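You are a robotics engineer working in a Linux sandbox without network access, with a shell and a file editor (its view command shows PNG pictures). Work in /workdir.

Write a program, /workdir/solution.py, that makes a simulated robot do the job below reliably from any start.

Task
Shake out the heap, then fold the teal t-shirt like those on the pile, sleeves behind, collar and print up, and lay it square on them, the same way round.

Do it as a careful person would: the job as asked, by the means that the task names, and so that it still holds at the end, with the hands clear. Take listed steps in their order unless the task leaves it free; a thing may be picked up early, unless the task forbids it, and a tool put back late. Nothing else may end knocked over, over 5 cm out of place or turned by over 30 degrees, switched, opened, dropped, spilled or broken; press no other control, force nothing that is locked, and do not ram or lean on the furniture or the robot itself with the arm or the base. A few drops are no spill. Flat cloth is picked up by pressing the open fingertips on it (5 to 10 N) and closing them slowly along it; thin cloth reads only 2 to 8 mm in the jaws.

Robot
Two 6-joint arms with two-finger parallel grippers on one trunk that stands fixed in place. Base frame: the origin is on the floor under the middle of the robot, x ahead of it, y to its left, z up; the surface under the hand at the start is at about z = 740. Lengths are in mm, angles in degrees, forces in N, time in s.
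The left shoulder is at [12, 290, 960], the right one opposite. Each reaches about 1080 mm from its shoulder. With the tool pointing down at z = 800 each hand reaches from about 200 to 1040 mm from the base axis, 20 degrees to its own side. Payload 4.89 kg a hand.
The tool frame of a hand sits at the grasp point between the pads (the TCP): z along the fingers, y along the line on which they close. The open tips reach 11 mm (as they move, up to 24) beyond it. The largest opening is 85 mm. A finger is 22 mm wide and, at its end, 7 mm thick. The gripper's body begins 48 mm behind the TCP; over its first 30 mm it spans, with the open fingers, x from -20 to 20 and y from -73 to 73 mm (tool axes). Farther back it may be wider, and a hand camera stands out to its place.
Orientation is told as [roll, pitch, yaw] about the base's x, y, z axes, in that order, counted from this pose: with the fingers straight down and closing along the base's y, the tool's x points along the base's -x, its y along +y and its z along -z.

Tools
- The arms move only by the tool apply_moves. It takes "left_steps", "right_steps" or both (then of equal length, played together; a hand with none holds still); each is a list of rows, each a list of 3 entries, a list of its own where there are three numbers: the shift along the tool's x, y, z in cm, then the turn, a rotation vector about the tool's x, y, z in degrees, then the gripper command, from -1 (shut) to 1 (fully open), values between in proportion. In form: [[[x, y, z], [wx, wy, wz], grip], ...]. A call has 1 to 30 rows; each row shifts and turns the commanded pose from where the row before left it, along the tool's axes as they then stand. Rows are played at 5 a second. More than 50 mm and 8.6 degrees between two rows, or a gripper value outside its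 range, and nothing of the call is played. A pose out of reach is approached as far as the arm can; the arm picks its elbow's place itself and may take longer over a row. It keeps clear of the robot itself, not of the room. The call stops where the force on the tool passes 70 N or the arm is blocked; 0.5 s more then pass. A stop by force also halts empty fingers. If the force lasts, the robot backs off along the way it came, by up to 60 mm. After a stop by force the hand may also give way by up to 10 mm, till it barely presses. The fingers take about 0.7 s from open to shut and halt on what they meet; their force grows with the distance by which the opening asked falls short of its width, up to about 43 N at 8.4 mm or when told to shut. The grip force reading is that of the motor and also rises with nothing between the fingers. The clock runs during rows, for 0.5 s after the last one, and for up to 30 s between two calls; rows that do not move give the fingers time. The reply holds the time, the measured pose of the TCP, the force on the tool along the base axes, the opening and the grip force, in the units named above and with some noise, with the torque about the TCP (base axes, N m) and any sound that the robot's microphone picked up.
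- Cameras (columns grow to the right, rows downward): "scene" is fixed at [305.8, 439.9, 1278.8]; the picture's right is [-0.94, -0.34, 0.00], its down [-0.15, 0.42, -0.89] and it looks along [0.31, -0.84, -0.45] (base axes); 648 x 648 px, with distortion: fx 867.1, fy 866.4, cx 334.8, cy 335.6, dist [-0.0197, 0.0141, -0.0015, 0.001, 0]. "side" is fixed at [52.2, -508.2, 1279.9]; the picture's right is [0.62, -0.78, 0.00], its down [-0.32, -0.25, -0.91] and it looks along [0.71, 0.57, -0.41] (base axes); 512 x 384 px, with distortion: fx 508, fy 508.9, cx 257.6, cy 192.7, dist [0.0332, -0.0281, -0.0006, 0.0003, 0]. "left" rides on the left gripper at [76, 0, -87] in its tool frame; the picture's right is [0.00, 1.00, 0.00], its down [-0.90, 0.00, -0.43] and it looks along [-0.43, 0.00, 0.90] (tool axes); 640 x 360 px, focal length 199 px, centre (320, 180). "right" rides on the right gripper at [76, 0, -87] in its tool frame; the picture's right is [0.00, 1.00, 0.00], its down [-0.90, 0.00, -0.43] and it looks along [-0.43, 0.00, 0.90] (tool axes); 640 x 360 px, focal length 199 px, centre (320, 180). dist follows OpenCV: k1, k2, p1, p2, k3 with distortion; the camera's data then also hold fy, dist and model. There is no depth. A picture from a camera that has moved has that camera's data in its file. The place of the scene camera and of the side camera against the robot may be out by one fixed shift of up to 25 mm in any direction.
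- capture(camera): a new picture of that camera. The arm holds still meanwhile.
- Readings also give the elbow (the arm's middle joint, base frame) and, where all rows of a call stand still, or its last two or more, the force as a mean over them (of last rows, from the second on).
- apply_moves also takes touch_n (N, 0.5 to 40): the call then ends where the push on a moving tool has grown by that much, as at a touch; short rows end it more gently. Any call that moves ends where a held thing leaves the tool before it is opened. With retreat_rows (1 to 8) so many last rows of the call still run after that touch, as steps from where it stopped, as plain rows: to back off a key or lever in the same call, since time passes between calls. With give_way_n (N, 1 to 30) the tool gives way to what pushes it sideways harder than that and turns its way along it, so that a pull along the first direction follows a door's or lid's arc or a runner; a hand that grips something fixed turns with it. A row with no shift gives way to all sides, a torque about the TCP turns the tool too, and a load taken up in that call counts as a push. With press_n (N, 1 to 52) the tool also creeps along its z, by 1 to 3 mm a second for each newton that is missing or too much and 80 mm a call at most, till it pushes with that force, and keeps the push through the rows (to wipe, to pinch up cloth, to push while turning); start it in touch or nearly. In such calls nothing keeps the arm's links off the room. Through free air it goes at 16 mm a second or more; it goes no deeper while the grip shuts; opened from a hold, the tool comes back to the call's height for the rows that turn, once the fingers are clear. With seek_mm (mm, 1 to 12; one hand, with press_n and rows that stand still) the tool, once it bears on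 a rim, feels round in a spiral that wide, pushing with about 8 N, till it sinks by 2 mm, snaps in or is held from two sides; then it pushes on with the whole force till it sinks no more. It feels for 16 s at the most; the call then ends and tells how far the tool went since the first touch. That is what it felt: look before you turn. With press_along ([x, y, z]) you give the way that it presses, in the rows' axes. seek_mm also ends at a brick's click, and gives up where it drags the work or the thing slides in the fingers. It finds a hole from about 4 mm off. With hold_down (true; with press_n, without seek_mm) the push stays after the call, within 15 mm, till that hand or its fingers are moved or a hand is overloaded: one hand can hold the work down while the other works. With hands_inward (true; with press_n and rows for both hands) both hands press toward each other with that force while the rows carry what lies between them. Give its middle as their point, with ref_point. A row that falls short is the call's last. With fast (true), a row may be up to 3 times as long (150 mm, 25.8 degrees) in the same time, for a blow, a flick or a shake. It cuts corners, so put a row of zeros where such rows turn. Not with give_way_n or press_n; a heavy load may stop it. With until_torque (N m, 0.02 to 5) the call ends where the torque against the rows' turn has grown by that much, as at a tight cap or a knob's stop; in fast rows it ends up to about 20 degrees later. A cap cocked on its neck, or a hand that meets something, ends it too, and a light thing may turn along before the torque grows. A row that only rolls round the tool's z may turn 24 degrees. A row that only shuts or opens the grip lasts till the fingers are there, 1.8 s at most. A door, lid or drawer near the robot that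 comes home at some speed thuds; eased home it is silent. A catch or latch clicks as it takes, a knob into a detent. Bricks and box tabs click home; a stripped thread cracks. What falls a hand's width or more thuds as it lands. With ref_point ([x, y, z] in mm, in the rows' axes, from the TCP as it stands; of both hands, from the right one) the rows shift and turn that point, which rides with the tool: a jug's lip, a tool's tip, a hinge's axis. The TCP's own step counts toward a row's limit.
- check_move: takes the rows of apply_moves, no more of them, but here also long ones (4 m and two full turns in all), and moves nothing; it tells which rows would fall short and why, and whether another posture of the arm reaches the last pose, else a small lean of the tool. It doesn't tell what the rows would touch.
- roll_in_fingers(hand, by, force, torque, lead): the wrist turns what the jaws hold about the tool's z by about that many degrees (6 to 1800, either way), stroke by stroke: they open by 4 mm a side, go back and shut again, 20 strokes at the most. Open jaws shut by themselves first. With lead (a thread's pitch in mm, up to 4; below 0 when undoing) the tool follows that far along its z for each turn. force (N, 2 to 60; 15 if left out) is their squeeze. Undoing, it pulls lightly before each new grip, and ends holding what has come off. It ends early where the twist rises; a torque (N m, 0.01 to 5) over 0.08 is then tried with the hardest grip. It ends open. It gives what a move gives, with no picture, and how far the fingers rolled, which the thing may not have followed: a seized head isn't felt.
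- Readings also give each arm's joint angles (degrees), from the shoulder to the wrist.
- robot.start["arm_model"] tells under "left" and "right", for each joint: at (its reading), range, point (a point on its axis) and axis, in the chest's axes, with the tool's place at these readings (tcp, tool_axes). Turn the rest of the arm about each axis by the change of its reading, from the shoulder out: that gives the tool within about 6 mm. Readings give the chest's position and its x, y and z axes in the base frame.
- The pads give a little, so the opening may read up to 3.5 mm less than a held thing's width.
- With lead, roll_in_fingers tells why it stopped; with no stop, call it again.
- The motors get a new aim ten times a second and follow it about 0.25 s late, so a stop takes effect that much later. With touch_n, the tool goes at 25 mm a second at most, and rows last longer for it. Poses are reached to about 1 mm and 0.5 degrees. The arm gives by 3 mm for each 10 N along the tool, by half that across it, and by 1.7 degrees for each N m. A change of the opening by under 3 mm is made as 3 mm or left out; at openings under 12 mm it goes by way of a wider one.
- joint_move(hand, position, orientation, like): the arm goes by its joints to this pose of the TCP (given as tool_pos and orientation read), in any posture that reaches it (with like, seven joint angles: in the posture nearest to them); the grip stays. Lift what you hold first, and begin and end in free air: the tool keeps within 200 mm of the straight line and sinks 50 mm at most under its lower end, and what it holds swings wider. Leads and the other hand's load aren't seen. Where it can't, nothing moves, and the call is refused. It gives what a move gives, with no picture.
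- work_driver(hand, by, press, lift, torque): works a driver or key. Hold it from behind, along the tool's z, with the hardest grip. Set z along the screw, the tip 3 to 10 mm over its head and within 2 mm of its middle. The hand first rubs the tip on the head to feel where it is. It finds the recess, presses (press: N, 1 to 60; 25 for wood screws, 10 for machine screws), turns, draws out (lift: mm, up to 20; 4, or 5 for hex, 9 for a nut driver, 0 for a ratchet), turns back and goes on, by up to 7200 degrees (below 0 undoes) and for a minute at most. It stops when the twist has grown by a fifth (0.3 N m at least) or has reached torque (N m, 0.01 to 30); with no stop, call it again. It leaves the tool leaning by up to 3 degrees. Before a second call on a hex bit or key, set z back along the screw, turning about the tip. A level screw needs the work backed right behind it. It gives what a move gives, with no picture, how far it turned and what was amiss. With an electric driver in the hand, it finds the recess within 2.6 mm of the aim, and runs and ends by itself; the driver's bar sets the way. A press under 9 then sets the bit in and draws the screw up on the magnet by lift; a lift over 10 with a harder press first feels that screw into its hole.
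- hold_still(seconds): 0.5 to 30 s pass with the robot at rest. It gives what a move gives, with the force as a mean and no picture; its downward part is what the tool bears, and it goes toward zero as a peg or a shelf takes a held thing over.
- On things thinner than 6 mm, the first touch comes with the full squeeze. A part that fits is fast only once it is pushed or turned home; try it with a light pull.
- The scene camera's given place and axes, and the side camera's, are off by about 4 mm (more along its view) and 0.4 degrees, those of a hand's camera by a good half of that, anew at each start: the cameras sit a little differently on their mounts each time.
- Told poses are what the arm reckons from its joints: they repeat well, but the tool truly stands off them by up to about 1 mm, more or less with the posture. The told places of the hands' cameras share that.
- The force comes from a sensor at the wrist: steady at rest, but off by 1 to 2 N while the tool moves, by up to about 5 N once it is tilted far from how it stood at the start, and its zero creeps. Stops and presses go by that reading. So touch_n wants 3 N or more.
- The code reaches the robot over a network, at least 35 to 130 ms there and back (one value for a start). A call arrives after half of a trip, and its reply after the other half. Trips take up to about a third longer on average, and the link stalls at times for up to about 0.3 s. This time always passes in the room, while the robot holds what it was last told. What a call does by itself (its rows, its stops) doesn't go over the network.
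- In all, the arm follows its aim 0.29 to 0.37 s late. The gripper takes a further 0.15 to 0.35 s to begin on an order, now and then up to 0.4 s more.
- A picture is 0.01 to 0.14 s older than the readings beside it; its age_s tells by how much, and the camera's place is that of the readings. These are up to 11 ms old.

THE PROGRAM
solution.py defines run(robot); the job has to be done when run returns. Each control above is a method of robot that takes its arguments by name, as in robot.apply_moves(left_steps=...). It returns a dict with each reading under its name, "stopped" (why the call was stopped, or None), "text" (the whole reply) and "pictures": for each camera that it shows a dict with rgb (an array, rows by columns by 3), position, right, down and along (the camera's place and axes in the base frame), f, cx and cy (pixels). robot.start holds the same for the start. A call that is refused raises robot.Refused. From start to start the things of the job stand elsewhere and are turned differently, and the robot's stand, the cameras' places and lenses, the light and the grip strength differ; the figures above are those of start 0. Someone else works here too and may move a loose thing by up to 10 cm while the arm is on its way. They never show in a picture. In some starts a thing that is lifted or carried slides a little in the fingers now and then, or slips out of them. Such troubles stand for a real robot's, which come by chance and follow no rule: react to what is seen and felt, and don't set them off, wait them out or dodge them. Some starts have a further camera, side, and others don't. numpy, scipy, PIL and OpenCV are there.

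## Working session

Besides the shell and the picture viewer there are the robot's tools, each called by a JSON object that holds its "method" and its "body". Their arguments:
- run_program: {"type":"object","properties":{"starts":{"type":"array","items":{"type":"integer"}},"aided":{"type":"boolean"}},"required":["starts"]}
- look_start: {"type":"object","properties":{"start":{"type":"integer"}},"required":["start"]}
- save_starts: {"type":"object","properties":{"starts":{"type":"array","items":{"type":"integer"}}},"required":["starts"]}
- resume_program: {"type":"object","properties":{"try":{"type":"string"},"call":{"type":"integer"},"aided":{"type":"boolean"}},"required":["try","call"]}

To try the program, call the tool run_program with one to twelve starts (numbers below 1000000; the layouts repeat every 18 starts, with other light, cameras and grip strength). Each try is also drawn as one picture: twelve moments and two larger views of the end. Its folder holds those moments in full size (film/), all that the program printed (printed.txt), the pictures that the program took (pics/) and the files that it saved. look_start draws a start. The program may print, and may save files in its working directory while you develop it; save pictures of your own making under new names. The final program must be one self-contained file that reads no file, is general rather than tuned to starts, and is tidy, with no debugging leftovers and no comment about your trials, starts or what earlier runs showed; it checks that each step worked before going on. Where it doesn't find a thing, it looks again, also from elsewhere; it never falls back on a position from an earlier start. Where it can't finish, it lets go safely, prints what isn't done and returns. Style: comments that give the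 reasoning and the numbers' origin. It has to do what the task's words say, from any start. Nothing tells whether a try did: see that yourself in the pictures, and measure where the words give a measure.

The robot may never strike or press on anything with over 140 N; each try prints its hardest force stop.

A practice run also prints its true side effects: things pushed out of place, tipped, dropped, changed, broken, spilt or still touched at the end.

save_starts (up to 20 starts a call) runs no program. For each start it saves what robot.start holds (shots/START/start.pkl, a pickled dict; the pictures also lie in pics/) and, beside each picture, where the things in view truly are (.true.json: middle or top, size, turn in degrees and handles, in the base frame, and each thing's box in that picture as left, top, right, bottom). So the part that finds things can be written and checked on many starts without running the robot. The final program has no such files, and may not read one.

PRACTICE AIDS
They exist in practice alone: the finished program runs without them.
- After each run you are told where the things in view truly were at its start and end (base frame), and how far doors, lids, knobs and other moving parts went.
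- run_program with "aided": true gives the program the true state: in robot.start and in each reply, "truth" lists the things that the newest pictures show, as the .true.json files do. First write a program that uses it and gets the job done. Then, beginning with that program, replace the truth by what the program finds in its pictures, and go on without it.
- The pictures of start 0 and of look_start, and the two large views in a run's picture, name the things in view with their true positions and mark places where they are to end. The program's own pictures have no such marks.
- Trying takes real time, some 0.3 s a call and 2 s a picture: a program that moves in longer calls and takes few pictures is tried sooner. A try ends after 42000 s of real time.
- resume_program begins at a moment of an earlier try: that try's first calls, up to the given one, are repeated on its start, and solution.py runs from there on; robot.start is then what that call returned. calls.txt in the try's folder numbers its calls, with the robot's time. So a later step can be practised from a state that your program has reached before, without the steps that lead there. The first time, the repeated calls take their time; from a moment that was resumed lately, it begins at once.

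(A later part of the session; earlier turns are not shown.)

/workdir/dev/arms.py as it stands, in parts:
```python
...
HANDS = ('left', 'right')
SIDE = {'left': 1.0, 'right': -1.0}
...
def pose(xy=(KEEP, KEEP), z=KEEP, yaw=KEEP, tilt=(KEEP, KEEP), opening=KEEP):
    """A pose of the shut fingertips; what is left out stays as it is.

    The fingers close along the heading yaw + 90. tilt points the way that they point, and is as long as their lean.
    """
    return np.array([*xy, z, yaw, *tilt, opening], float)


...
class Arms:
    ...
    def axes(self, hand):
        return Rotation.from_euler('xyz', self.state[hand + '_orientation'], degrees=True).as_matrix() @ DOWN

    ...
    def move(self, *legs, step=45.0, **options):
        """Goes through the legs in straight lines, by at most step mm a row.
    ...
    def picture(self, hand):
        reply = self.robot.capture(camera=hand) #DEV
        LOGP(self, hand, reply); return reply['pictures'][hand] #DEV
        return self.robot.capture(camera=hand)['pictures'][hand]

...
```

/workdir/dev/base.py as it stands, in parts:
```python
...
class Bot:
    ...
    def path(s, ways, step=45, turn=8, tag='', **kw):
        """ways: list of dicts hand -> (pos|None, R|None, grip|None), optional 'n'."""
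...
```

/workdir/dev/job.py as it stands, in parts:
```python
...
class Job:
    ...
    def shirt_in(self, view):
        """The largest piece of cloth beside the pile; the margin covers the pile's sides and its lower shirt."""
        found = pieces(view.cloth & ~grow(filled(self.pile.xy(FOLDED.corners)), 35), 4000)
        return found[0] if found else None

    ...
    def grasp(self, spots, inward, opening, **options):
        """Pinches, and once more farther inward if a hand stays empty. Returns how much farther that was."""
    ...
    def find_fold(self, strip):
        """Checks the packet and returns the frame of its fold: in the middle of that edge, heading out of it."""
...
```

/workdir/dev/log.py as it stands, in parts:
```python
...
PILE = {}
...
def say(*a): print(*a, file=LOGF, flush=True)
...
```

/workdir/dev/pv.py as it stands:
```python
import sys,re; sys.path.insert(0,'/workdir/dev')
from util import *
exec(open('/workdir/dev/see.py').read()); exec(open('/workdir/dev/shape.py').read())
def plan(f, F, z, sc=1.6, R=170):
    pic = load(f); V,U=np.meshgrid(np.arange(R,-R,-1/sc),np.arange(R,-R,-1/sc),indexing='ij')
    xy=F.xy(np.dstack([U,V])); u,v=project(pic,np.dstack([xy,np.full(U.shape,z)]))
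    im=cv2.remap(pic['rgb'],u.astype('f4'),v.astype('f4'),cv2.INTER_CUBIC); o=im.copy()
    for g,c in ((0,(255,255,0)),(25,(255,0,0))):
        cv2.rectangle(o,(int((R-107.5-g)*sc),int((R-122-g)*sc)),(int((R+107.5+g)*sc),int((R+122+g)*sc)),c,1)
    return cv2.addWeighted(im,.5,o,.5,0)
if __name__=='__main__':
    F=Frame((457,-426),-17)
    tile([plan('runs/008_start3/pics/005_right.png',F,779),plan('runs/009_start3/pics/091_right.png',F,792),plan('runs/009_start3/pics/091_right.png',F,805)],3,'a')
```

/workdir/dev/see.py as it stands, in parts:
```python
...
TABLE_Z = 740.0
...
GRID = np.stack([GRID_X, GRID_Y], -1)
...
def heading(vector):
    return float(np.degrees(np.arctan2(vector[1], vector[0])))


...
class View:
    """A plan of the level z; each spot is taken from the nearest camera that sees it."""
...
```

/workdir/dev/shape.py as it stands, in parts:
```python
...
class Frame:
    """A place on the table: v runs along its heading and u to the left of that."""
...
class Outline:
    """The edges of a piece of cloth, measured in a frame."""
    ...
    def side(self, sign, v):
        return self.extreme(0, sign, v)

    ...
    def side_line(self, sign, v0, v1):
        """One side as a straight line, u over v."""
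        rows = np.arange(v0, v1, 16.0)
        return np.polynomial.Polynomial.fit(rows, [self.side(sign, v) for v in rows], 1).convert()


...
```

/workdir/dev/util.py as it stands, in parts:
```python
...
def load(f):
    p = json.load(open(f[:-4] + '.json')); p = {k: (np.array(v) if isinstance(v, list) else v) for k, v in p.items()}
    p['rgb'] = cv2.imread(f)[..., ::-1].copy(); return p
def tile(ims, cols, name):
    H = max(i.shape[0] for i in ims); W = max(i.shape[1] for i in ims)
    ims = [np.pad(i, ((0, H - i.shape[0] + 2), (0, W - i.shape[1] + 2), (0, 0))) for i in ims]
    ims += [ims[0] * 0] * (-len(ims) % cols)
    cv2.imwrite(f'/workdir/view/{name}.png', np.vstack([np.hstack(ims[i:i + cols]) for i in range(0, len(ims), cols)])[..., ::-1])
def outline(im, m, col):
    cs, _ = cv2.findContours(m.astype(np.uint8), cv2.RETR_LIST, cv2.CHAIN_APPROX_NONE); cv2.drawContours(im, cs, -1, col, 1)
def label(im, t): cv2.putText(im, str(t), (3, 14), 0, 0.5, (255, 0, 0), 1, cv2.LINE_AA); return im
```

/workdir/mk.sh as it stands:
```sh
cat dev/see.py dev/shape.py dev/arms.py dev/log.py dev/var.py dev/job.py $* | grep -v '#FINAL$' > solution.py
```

View /workdir/view/a.png

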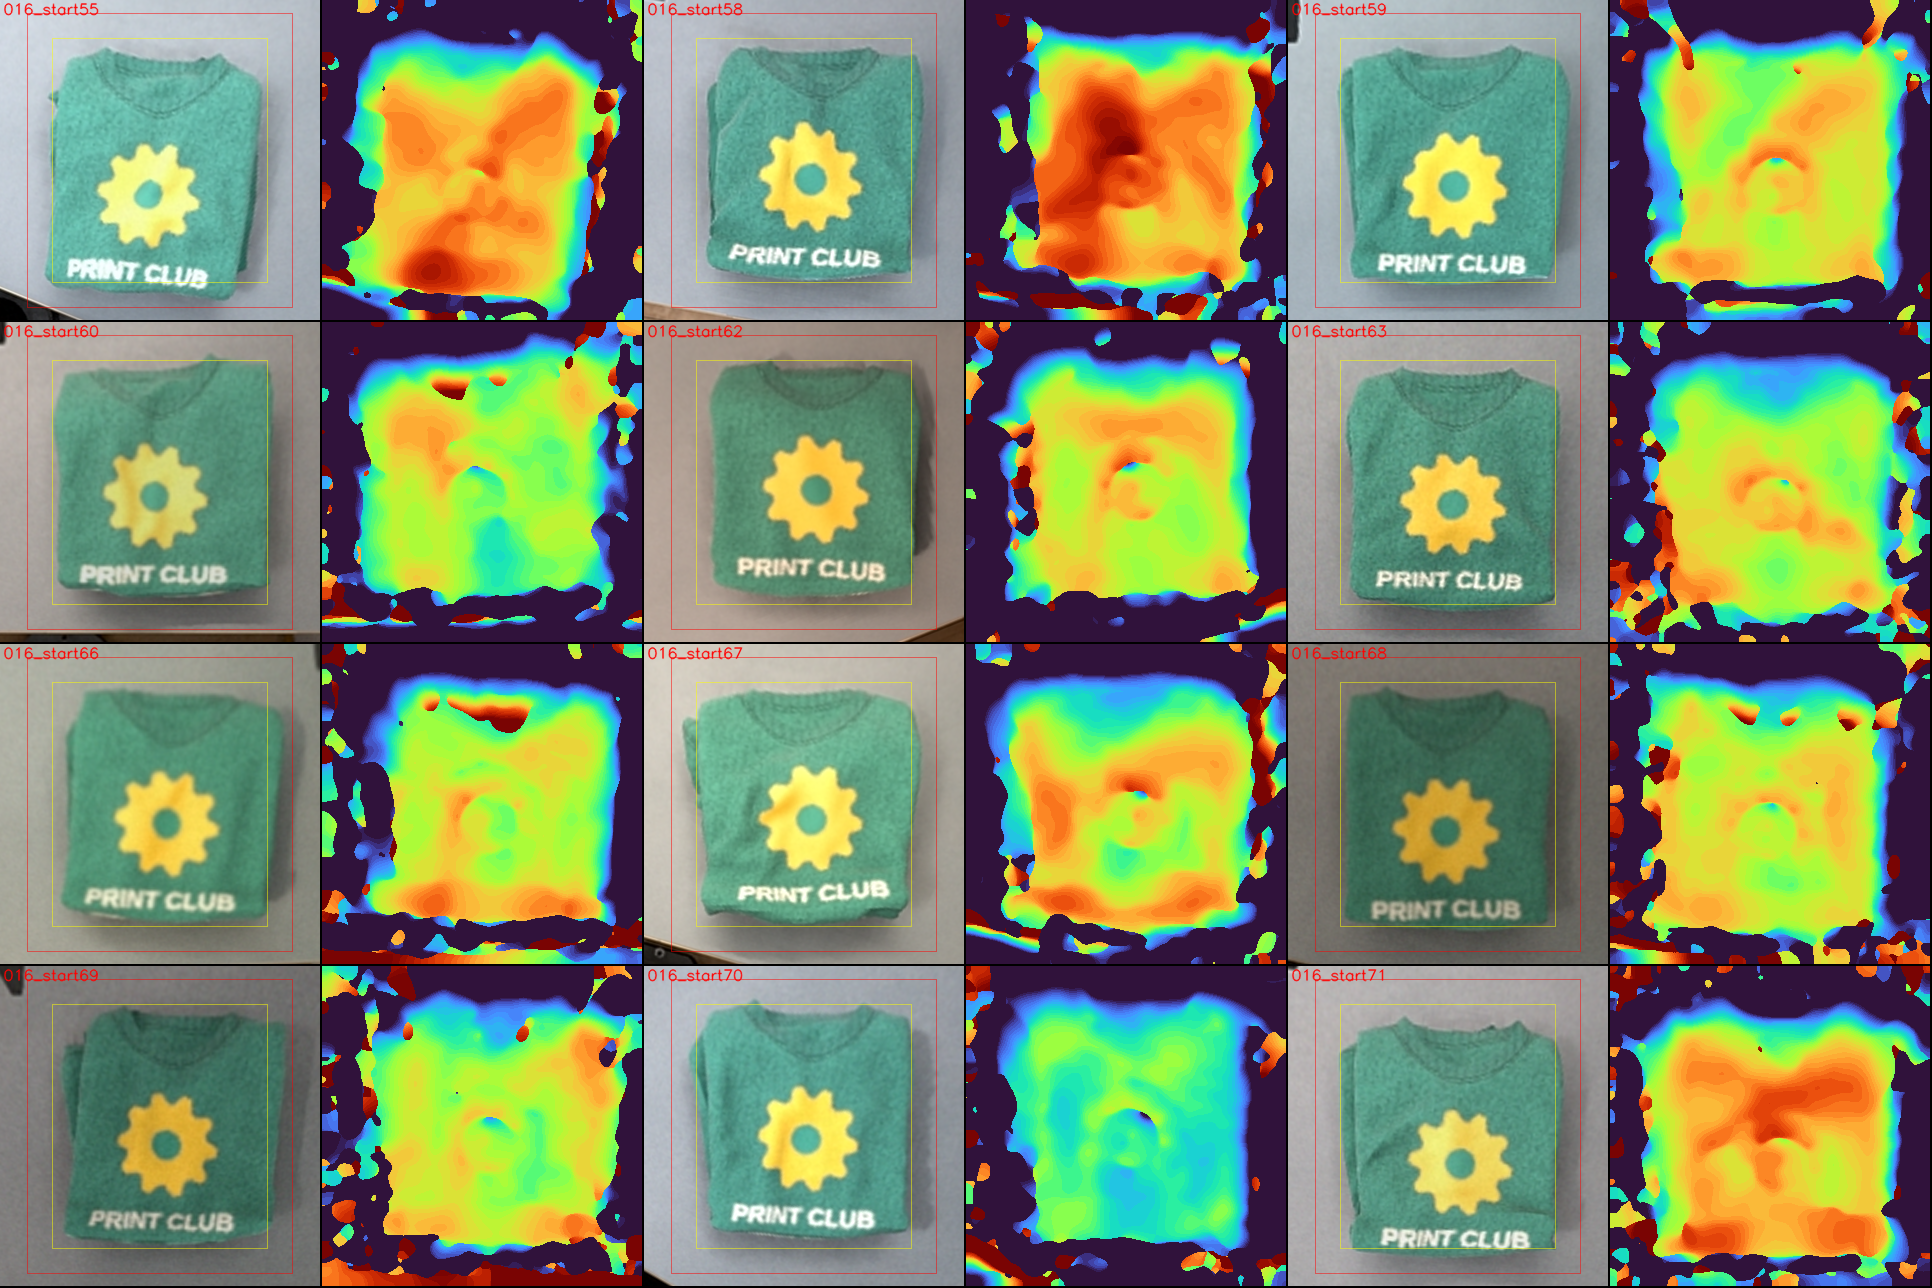

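```bash
cd /workdir && python3 - <<'E'
import pickle
st=pickle.load(open('shots/0/start.pkl','rb')); print(st['arm_model']['left']['point'][0], st['arm_model']['right']['point'][0])
E
for s in 55 58 59 67 71; do grep -E "^(frame|pile|near)" runs/016_start$s/log.txt | head -3 | tr '\n' ' '; sed -n '56,63p' runs/016_start$s/calls.txt | tr '\n' ' '; echo; done
cat > dev/r1.py <<'E'

# ---- resume before the half fold (dev only)
_init0 = Arms.__init__
def init0(self, robot):
    if 'arm_model' not in robot.start: robot.start['arm_model'] = {h: {'point': [[60, 420 * SIDE[h], 0]]} for h in HANDS}
    robot.start.setdefault('chest position', [0, 0, 960]); _init0(self, robot)
Arms.__init__ = init0
def snap(a): a.picture('left'); a.picture('right')
def setup(robot):
    j = Job(robot); a = j.arms
    pics = [a.picture(h) for h in HANDS]; view = View(pics, TABLE_Z + 5)
    j.pile = Frame(PILE['centre'][:2], PILE['yaw'] + 90); mask = j.shirt_in(view)
    c = GRID[mask].mean(0); j.middle = c[1]; j.near = 300
    shirt = Frame((GRID[mask][:, 0].min(), c[1]), 0); o = Outline(mask, shirt)
    centre = (o.side_line(1, 70, 450) + o.side_line(-1, 70, 450)) / 2
    strip = Frame(shirt.xy((centre(0), 0)), shirt.angle + heading((1, centre.deriv()(0))))
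    say('frame', np.round(strip.origin), round(strip.angle, 1))
    return j, a, strip, mask
def half(j, strip, mask, opening=36, bite=36, lean=50, land=26, brush=30, up=4, release=30, hem_at=2, press=7, snaps=True):
    a = j.arms; outline = Outline(mask, strip)
    hem = {h: outline.end(1, 70 * SIDE[h]) for h in HANDS}
    collar = min(outline.end(-1, u) for u in (55, -55))
    u = max(72, np.mean([SIDE[h] * outline.side(SIDE[h], hem[h] - 28) for h in HANDS]) - 20); way = -strip.axes[1]
    deeper = j.grasp({h: (strip.xy((u * SIDE[h], hem[h] - bite + opening / 2)), strip.angle) for h in HANDS}, {h: way for h in HANDS}, opening, top=TABLE_Z + 8)
    if snaps: snap(a)
    ends = {h: strip.xy((u * SIDE[h], collar + hem_at + 0.9 * bite + 1.5 * deeper)) for h in HANDS}; legs = []
    for angle in np.linspace(0, np.pi, 8)[1:]:
        part, leg = (1 - np.cos(angle)) / 2, {}
        for h, end in ends.items():
            xy, z, tilt = a.aim[h][:2], max(a.aim[h][2], TABLE_Z + 4), a.aim[h][4:6]
            leg[h] = pose(xy + part * (end - xy), z + part * (TABLE_Z + land - z) + 0.7 * np.linalg.norm(end - xy) / 2 * np.sin(angle), tilt=tilt - angle / np.pi * (lean - np.hypot(*tilt) / 3 + tilt @ way) * way)
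        legs.append(leg)
    a.move(*legs, step=70)
    if snaps: snap(a)
    a.move({h: pose(opening=release) for h in ends}, {'rows': 2})
    if snaps: snap(a)
    a.move({'step': 20, **{h: pose(end + brush * way, TABLE_Z + land + up) for h, end in ends.items()}})
    if snaps: snap(a)
    a.move({h: pose(end + (brush + 20) * way, TABLE_Z + 90) for h, end in ends.items()})
E
cat > dev/x.py <<'E'
@guarded
def run(robot):
    j, a, strip, mask = setup(robot); half(j, strip, mask); j.find_fold(strip)
E
sh mk.sh dev/r1.py dev/x.py
```

```text
[60.0, 420.0, 0.0] [60.0, -420.0, 0.0]
near 238.0 pile [ 429. -238.] 19.8 0.88 truth [428.0, -237.0, 771.0] -68.0 middle 193 frame [384. 200.] -1.1 centre -1.0 1.0 56 118.2 s apply_moves 57 120.6 s apply_moves 58 122.4 s apply_moves 59 122.5 s capture 60 122.7 s capture 61 125.4 s apply_moves 62 131.6 s apply_moves 63 135.0 s apply_moves 
near 486.0 pile [ 664. -525.] 7.8 0.89 truth [664.0, -522.0, 771.0] -80.0 middle 0 frame [503.   7.] -1.2 centre -1.0 1.0 56 110.7 s apply_moves 57 113.0 s apply_moves 58 114.7 s apply_moves 59 114.8 s capture 60 115.0 s capture 61 117.6 s apply_moves 62 123.7 s apply_moves 63 128.0 s apply_moves 
near 382.0 pile [ 615. -287.] -2.8 0.87 truth [617.0, -282.0, 771.0] -91.0 middle 117 frame [399. 123.] 0.0 centre 4.0 -4.0 56 104.6 s apply_moves 57 106.9 s apply_moves 58 109.4 s apply_moves 59 109.4 s capture 60 109.4 s capture 61 112.9 s apply_moves 62 119.0 s apply_moves 63 122.3 s apply_moves 
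near 384.0 pile [ 572. -289.] 13.9 0.89 truth [570.0, -289.0, 771.0] -74.0 middle 134 frame [402. 143.] -1.0 centre 4.0 -3.0 56 117.9 s apply_moves 57 120.2 s apply_moves 58 122.1 s apply_moves 59 122.2 s capture 60 122.3 s capture 61 125.0 s apply_moves 62 131.1 s apply_moves 63 134.4 s apply_moves 
near 432.0 pile [ 665. -292.] 6.9 0.89 truth [666.0, -290.0, 771.0] -82.0 middle 121 frame [451. 132.] -0.8 centre 2.0 -1.0 56 110.3 s apply_moves 57 112.7 s apply_moves 58 114.4 s apply_moves 59 114.5 s capture 60 114.6 s capture 61 117.2 s apply_moves 62 123.4 s apply_moves 63 126.9 s apply_moves 
```

```bash
cd /workdir && for d in runs/016_start* runs/015_start*; do echo "$d $(grep -v -E "truth|pic |SHORT" $d/log.txt | grep ' t=' | sed -E 's/.* t=([0-9.]+) (.)(.*)/\1 \2/' | awk '{if($2=="{")printf "%.1f ", $1-p; p=$1}')"; done
```

```text
runs/016_start55 3.8 6.2 6.2 6.2 6.2 2.0 2.8 6.2 2.1 
runs/016_start58 6.2 2.5 2.3 1.9 2.1 1.9 6.1 6.1 2.1 
runs/016_start59 3.3 3.7 3.1 3.3 2.7 1.9 1.9 6.1 2.6 
runs/016_start60 6.1 3.1 6.1 6.1 6.1 6.1 6.1 6.0 2.6 
runs/016_start62 3.1 2.1 6.1 2.0 2.9 2.9 6.1 3.1 2.3 
runs/016_start63 3.1 3.5 3.9 1.9 6.1 1.9 2.0 6.1 2.1 
runs/016_start66 3.0 2.6 3.2 3.5 2.0 6.2 6.1 3.7 2.6 
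runs/016_start67 3.0 3.3 2.4 6.2 1.9 6.1 3.1 6.1 2.3 
runs/016_start68 3.1 3.1 6.1 6.1 1.9 1.8 6.1 6.1 2.9 
runs/016_start69 6.1 2.4 6.1 2.2 3.1 1.9 1.9 6.2 2.4 
runs/016_start70 6.1 3.2 3.5 2.0 2.9 6.2 2.8 2.7 3.0 
runs/016_start71 3.0 3.1 6.1 1.9 6.1 1.9 2.9 6.2 3.3 
runs/015_start14 3.2 3.2 6.2 6.2 3.2 2.2 2.0 1.9 
runs/015_start19 3.5 6.1 6.1 6.1 6.1 1.9 2.7 6.1 
runs/015_start20 2.7 2.3 6.0 2.8 3.1 1.9 6.1 6.1 3.7 
runs/015_start21 6.2 3.4 6.2 6.1 2.0 6.2 6.2 6.2 2.6 
runs/015_start22 2.3 3.3 3.6 3.0 3.2 3.5 6.1 6.1 2.2 
runs/015_start23 4.3 2.8 6.2 3.2 6.1 1.9 1.9 6.1 3.0 
runs/015_start25 3.1 3.5 6.1 6.1 1.9 1.7 6.1 6.1 2.1 
runs/015_start28 6.2 6.1 2.5 6.2 6.2 2.0 6.1 6.2 6.2 
runs/015_start29 3.1 4.0 6.1 1.9 6.1 1.8 6.0 6.1 2.4 
runs/015_start35 6.1 2.6 2.4 1.9 1.9 3.3 6.1 1.9 2.7 
runs/015_start36 3.8 6.1 6.1 2.9 1.9 1.9 2.0 3.1 2.4 
runs/015_start8 3.8 2.2 6.1 6.2 6.2 6.2 6.2 3.5 3.6 
```

{"method": "resume_program", "body": {"try": "016_start67", "call": 58, "aided": true}}

```text
start 67: the program ran to its end; ended at 122 s after 2 calls; force stops 0; side effects: none; picture: runs/017_start67/film.png
truly, at the start (base frame, mm): teal t-shirt middle [658.0, 4.0, 775.0], its own corners (two of the hem, then the upper outer ends) [[688.0, -54.0, 741.0], [636.0, -7.0, 741.0], [657.0, 110.0, 741.0], [693.0, 32.0, 741.0]], the middle of its top edge [678.0, 23.0, 816.0], 17% lying open; folded teal t-shirt middle [570.0, -289.0, 771.0], turned -74.0 degrees; folded teal t-shirt middle [579.0, -276.0, 750.0], turned -77.0 degrees
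truly, at the end (base frame, mm): teal t-shirt middle [639.0, 146.0, 748.0], its own corners (two of the hem, then the upper outer ends) [[893.0, 196.0, 754.0], [878.0, 132.0, 758.0], [516.0, 107.0, 758.0], [531.0, 129.0, 760.0]], the middle of its top edge [421.0, 149.0, 742.0], 54% lying open
EXC KeyError('centre')
```

```bash
cd /workdir && sed -i "s/j.pile = Frame(PILE\['centre'\]\[:2\], PILE\['yaw'\] + 90)/j.pile = Frame((550, -450), 0)/" dev/r1.py && sh mk.sh dev/r1.py dev/x.py
```

```text
(no output)
```

{"method": "resume_program", "body": {"try": "016_start67", "call": 58, "aided": true}}

```text
start 67: the program ran to its end; ended at 143 s after 19 calls; force stops 0; side effects: none; picture: runs/018_start67/film.png
truly, at the start (base frame, mm): teal t-shirt middle [658.0, 4.0, 775.0], its own corners (two of the hem, then the upper outer ends) [[688.0, -54.0, 741.0], [636.0, -7.0, 741.0], [657.0, 110.0, 741.0], [693.0, 32.0, 741.0]], the middle of its top edge [678.0, 23.0, 816.0], 17% lying open; folded teal t-shirt middle [570.0, -289.0, 771.0], turned -74.0 degrees; folded teal t-shirt middle [579.0, -276.0, 750.0], turned -77.0 degrees
truly, at the end (base frame, mm): teal t-shirt middle [541.0, 144.0, 752.0], its own corners (two of the hem, then the upper outer ends) [[400.0, 195.0, 742.0], [417.0, 121.0, 742.0], [524.0, 106.0, 755.0], [540.0, 127.0, 755.0]], the middle of its top edge [433.0, 143.0, 742.0], 28% lying open
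```

```bash
cd /workdir && cat dev/util.py && cat > dev/rv.py <<'E'
import sys,re; sys.path.insert(0,'/workdir/dev')
from pv import *
# usage: rv.py rundirs...  the fingers during the half fold (rows: left, right), and the packet
ims=[]
for d in sys.argv[1:]:
    log=open(d+'/log.txt').read(); m=re.findall(r'^frame \[\s*(\S+)\s+(\S+)\s*\] (\S+)',log,re.M)[-1]; S=Frame([float(m[0]),float(m[1])],float(m[2]))
    for h in ('left','right'):
        fs=sorted(glob.glob(d+f'/pics/*_{h}.png'))[-5:]
        for f in fs[:4]:
            im=load(f)['rgb'][120:280,240:400]; im=im[:,::-1] if h=='left' else im
            ims.append(label(cv2.resize(im,(320,320),interpolation=cv2.INTER_CUBIC),d[5:]+' '+h))
        ims.append(plan(fs[4],Frame(S.xy((0,125)),S.angle),755,1.0,160))
tile(ims,5,'a')
E
python3 dev/rv.py runs/018_start67; grep -v -E "truth|pic " runs/018_start67/log.txt | cut -c1-200
```

```text
import json, pickle, glob, os, numpy as np, cv2
def load(f):
    p = json.load(open(f[:-4] + '.json')); p = {k: (np.array(v) if isinstance(v, list) else v) for k, v in p.items()}
    p['rgb'] = cv2.imread(f)[..., ::-1].copy(); return p
def tile(ims, cols, name):
    H = max(i.shape[0] for i in ims); W = max(i.shape[1] for i in ims)
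    ims = [np.pad(i, ((0, H - i.shape[0] + 2), (0, W - i.shape[1] + 2), (0, 0))) for i in ims]
    ims += [ims[0] * 0] * (-len(ims) % cols)
    cv2.imwrite(f'/workdir/view/{name}.png', np.vstack([np.hstack(ims[i:i + cols]) for i in range(0, len(ims), cols)])[..., ::-1])
def outline(im, m, col):
    cs, _ = cv2.findContours(m.astype(np.uint8), cv2.RETR_LIST, cv2.CHAIN_APPROX_NONE); cv2.drawContours(im, cs, -1, col, 1)
def label(im, t): cv2.putText(im, str(t), (3, 14), 0, 0.5, (255, 0, 0), 1, cv2.LINE_AA); return im
frame [404. 147.] 0.6
  [   16] t=124.8   | l [874, 226, 748] [0, 0, -89] F[0.2, 0.1, 1.0] o36.0 | r [879, 80, 751] [0, -24, 91] F[-1.1, 0.9, 0.9] o36.0
  [   84] t=130.9 {'press_n': 7.0}  | l [874, 225, 743] [0, 0, -90] F[-1.7, 1.0, 7.7] o6.5 | r [879, 83, 748] [0, -24, 90] F[-1.6, 0.2, 7.7] o3.1
  [  140] t=135.1   | l [438, 222, 762] [37, 0, -90] F[-1.3, 0.2, 3.8] o4.1 | r [439, 73, 760] [-41, -22, 99] F[-2.1, 3.4, -0.2] o2.9
  [  164] t=136.6   | l [438, 222, 762] [37, 0, -90] F[-1.6, 0.4, 3.5] o30.0 | r [439, 74, 760] [-41, -22, 99] F[-2.3, 3.0, -0.2] o30.0
  [  182] t=138.1   | l [409, 220, 770] [28, 0, -89] F[-0.7, 0.4, 2.4] o30.0 | r [409, 73, 769] [-33, -23, 97] F[-2.0, 2.2, -0.6] o30.0
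  [  197] t=140.3   | l [389, 220, 830] [25, 0, -89] F[-1.3, 0.1, 2.3] o30.0 | r [391, 74, 830] [-28, -23, 96] F[-2.2, 2.4, -0.1] o30.0
  [  199] t=143.2   | l [578, 288, 1130] [0, 5, 0] F[0.5, 0.0, 0.1] o85.2 | r [576, 8, 1130] [0, 5, 0] F[0.2, 0.3, 0.7] o84.7
packet L[101, 102, 101, None, None, None] R[-106, -108, -107, None, None, None] ends[[-5, -5, 2, 9, 13], [237, 240, 246, 245, 243]] top 778.0 neck [-4. 29.]
```

View /workdir/view/a.png

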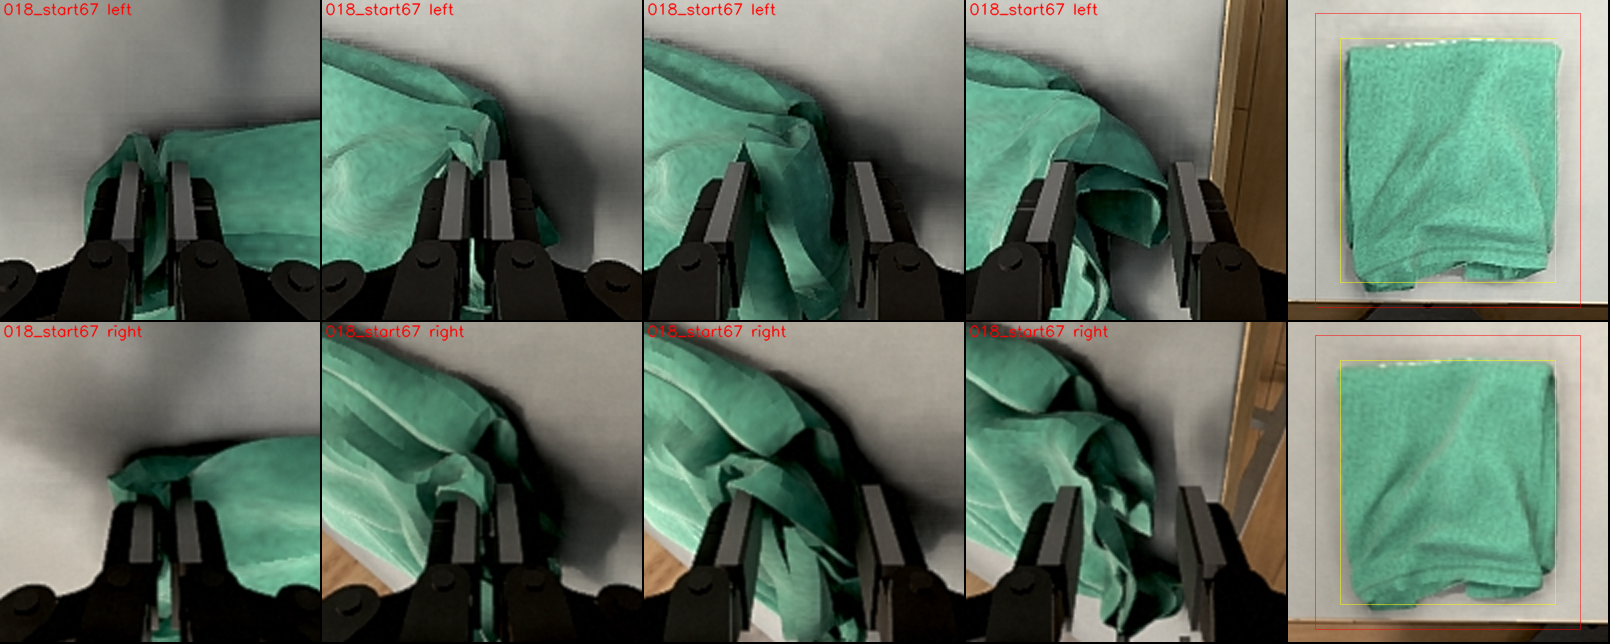

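```bash
cd /workdir && cat > dev/x.py <<'E'
@guarded
def run(robot):
    j, a, strip, mask = setup(robot); half(j, strip, mask, opening=40, bite=24); j.find_fold(strip)
E
sh mk.sh dev/r1.py dev/x.py
```

```text
(no output)
```

{"method": "resume_program", "body": {"try": "016_start67", "call": 58, "aided": true}}

```text
start 67: the program ran to its end; ended at 138 s after 19 calls; force stops 0; side effects: none; picture: runs/019_start67/film.png
truly, at the start (base frame, mm): teal t-shirt middle [658.0, 4.0, 775.0], its own corners (two of the hem, then the upper outer ends) [[688.0, -54.0, 741.0], [636.0, -7.0, 741.0], [657.0, 110.0, 741.0], [693.0, 32.0, 741.0]], the middle of its top edge [678.0, 23.0, 816.0], 17% lying open; folded teal t-shirt middle [570.0, -289.0, 771.0], turned -74.0 degrees; folded teal t-shirt middle [579.0, -276.0, 750.0], turned -77.0 degrees
truly, at the end (base frame, mm): teal t-shirt middle [544.0, 143.0, 752.0], its own corners (two of the hem, then the upper outer ends) [[403.0, 204.0, 742.0], [425.0, 131.0, 742.0], [524.0, 104.0, 755.0], [541.0, 125.0, 755.0]], the middle of its top edge [434.0, 144.0, 742.0], 28% lying open
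```

```bash
cd /workdir && cat > dev/x.py <<'E'
@guarded
def run(robot):
    j, a, strip, mask = setup(robot); half(j, strip, mask, opening=30, bite=15); j.find_fold(strip)
E
sh mk.sh dev/r1.py dev/x.py
```

```text
(no output)
```

{"method": "resume_program", "body": {"try": "016_start67", "call": 58, "aided": true}}

```text
start 67: the program ran to its end; ended at 145 s after 22 calls; force stops 0; side effects: none; picture: runs/020_start67/film.png
truly, at the start (base frame, mm): teal t-shirt middle [658.0, 4.0, 775.0], its own corners (two of the hem, then the upper outer ends) [[688.0, -54.0, 741.0], [636.0, -7.0, 741.0], [657.0, 110.0, 741.0], [693.0, 32.0, 741.0]], the middle of its top edge [678.0, 23.0, 816.0], 17% lying open; folded teal t-shirt middle [570.0, -289.0, 771.0], turned -74.0 degrees; folded teal t-shirt middle [579.0, -276.0, 750.0], turned -77.0 degrees
truly, at the end (base frame, mm): teal t-shirt middle [543.0, 146.0, 753.0], its own corners (two of the hem, then the upper outer ends) [[398.0, 192.0, 742.0], [415.0, 117.0, 742.0], [529.0, 110.0, 756.0], [547.0, 129.0, 755.0]], the middle of its top edge [440.0, 146.0, 742.0], 28% lying open
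```

```bash
cd /workdir && python3 dev/rv.py runs/019_start67 runs/020_start67; for d in runs/019_start67 runs/020_start67; do grep -E "press|packet|EMPTY" $d/log.txt | cut -c1-200; done
```

```text
  [   43] t=127.3 {'press_n': 7.0}  | l [888, 226, 744] [0, 0, -89] F[-1.4, 0.4, 7.4] o2.9 | r [893, 82, 747] [0, -21, 76] F[-1.8, 0.7, 6.8] o2.4
packet L[100, 102, 103, None, None, None] R[-106, -108, -109, None, None, None] ends[[1, -1, 4, 9, 11], [243, 244, 248, 247, 245]] top 777.0 neck [-3. 30.]
  [   43] t=127.2 {'press_n': 7.0}  | l [892, 226, 744] [0, 0, -90] F[-1.3, 0.3, 6.7] o1.9 | r [898, 82, 748] [0, -24, 76] F[-2.4, -0.3, 6.1] o0.0
EMPTY
  [  102] t=133.6 {'press_n': 7.0}  | l [885, 225, 744] [0, 0, -89] F[-1.3, 0.3, 7.8] o3.1 | r [890, 82, 748] [0, -30, 91] F[-1.6, 0.5, 6.7] o2.9
packet L[102, 106, 105, None, None, None] R[-102, -106, -105, None, None, None] ends[[-7, -7, 0, 7, 11], [239, 241, 244, 243, 243]] top 783.0 neck [-1. 36.]
```

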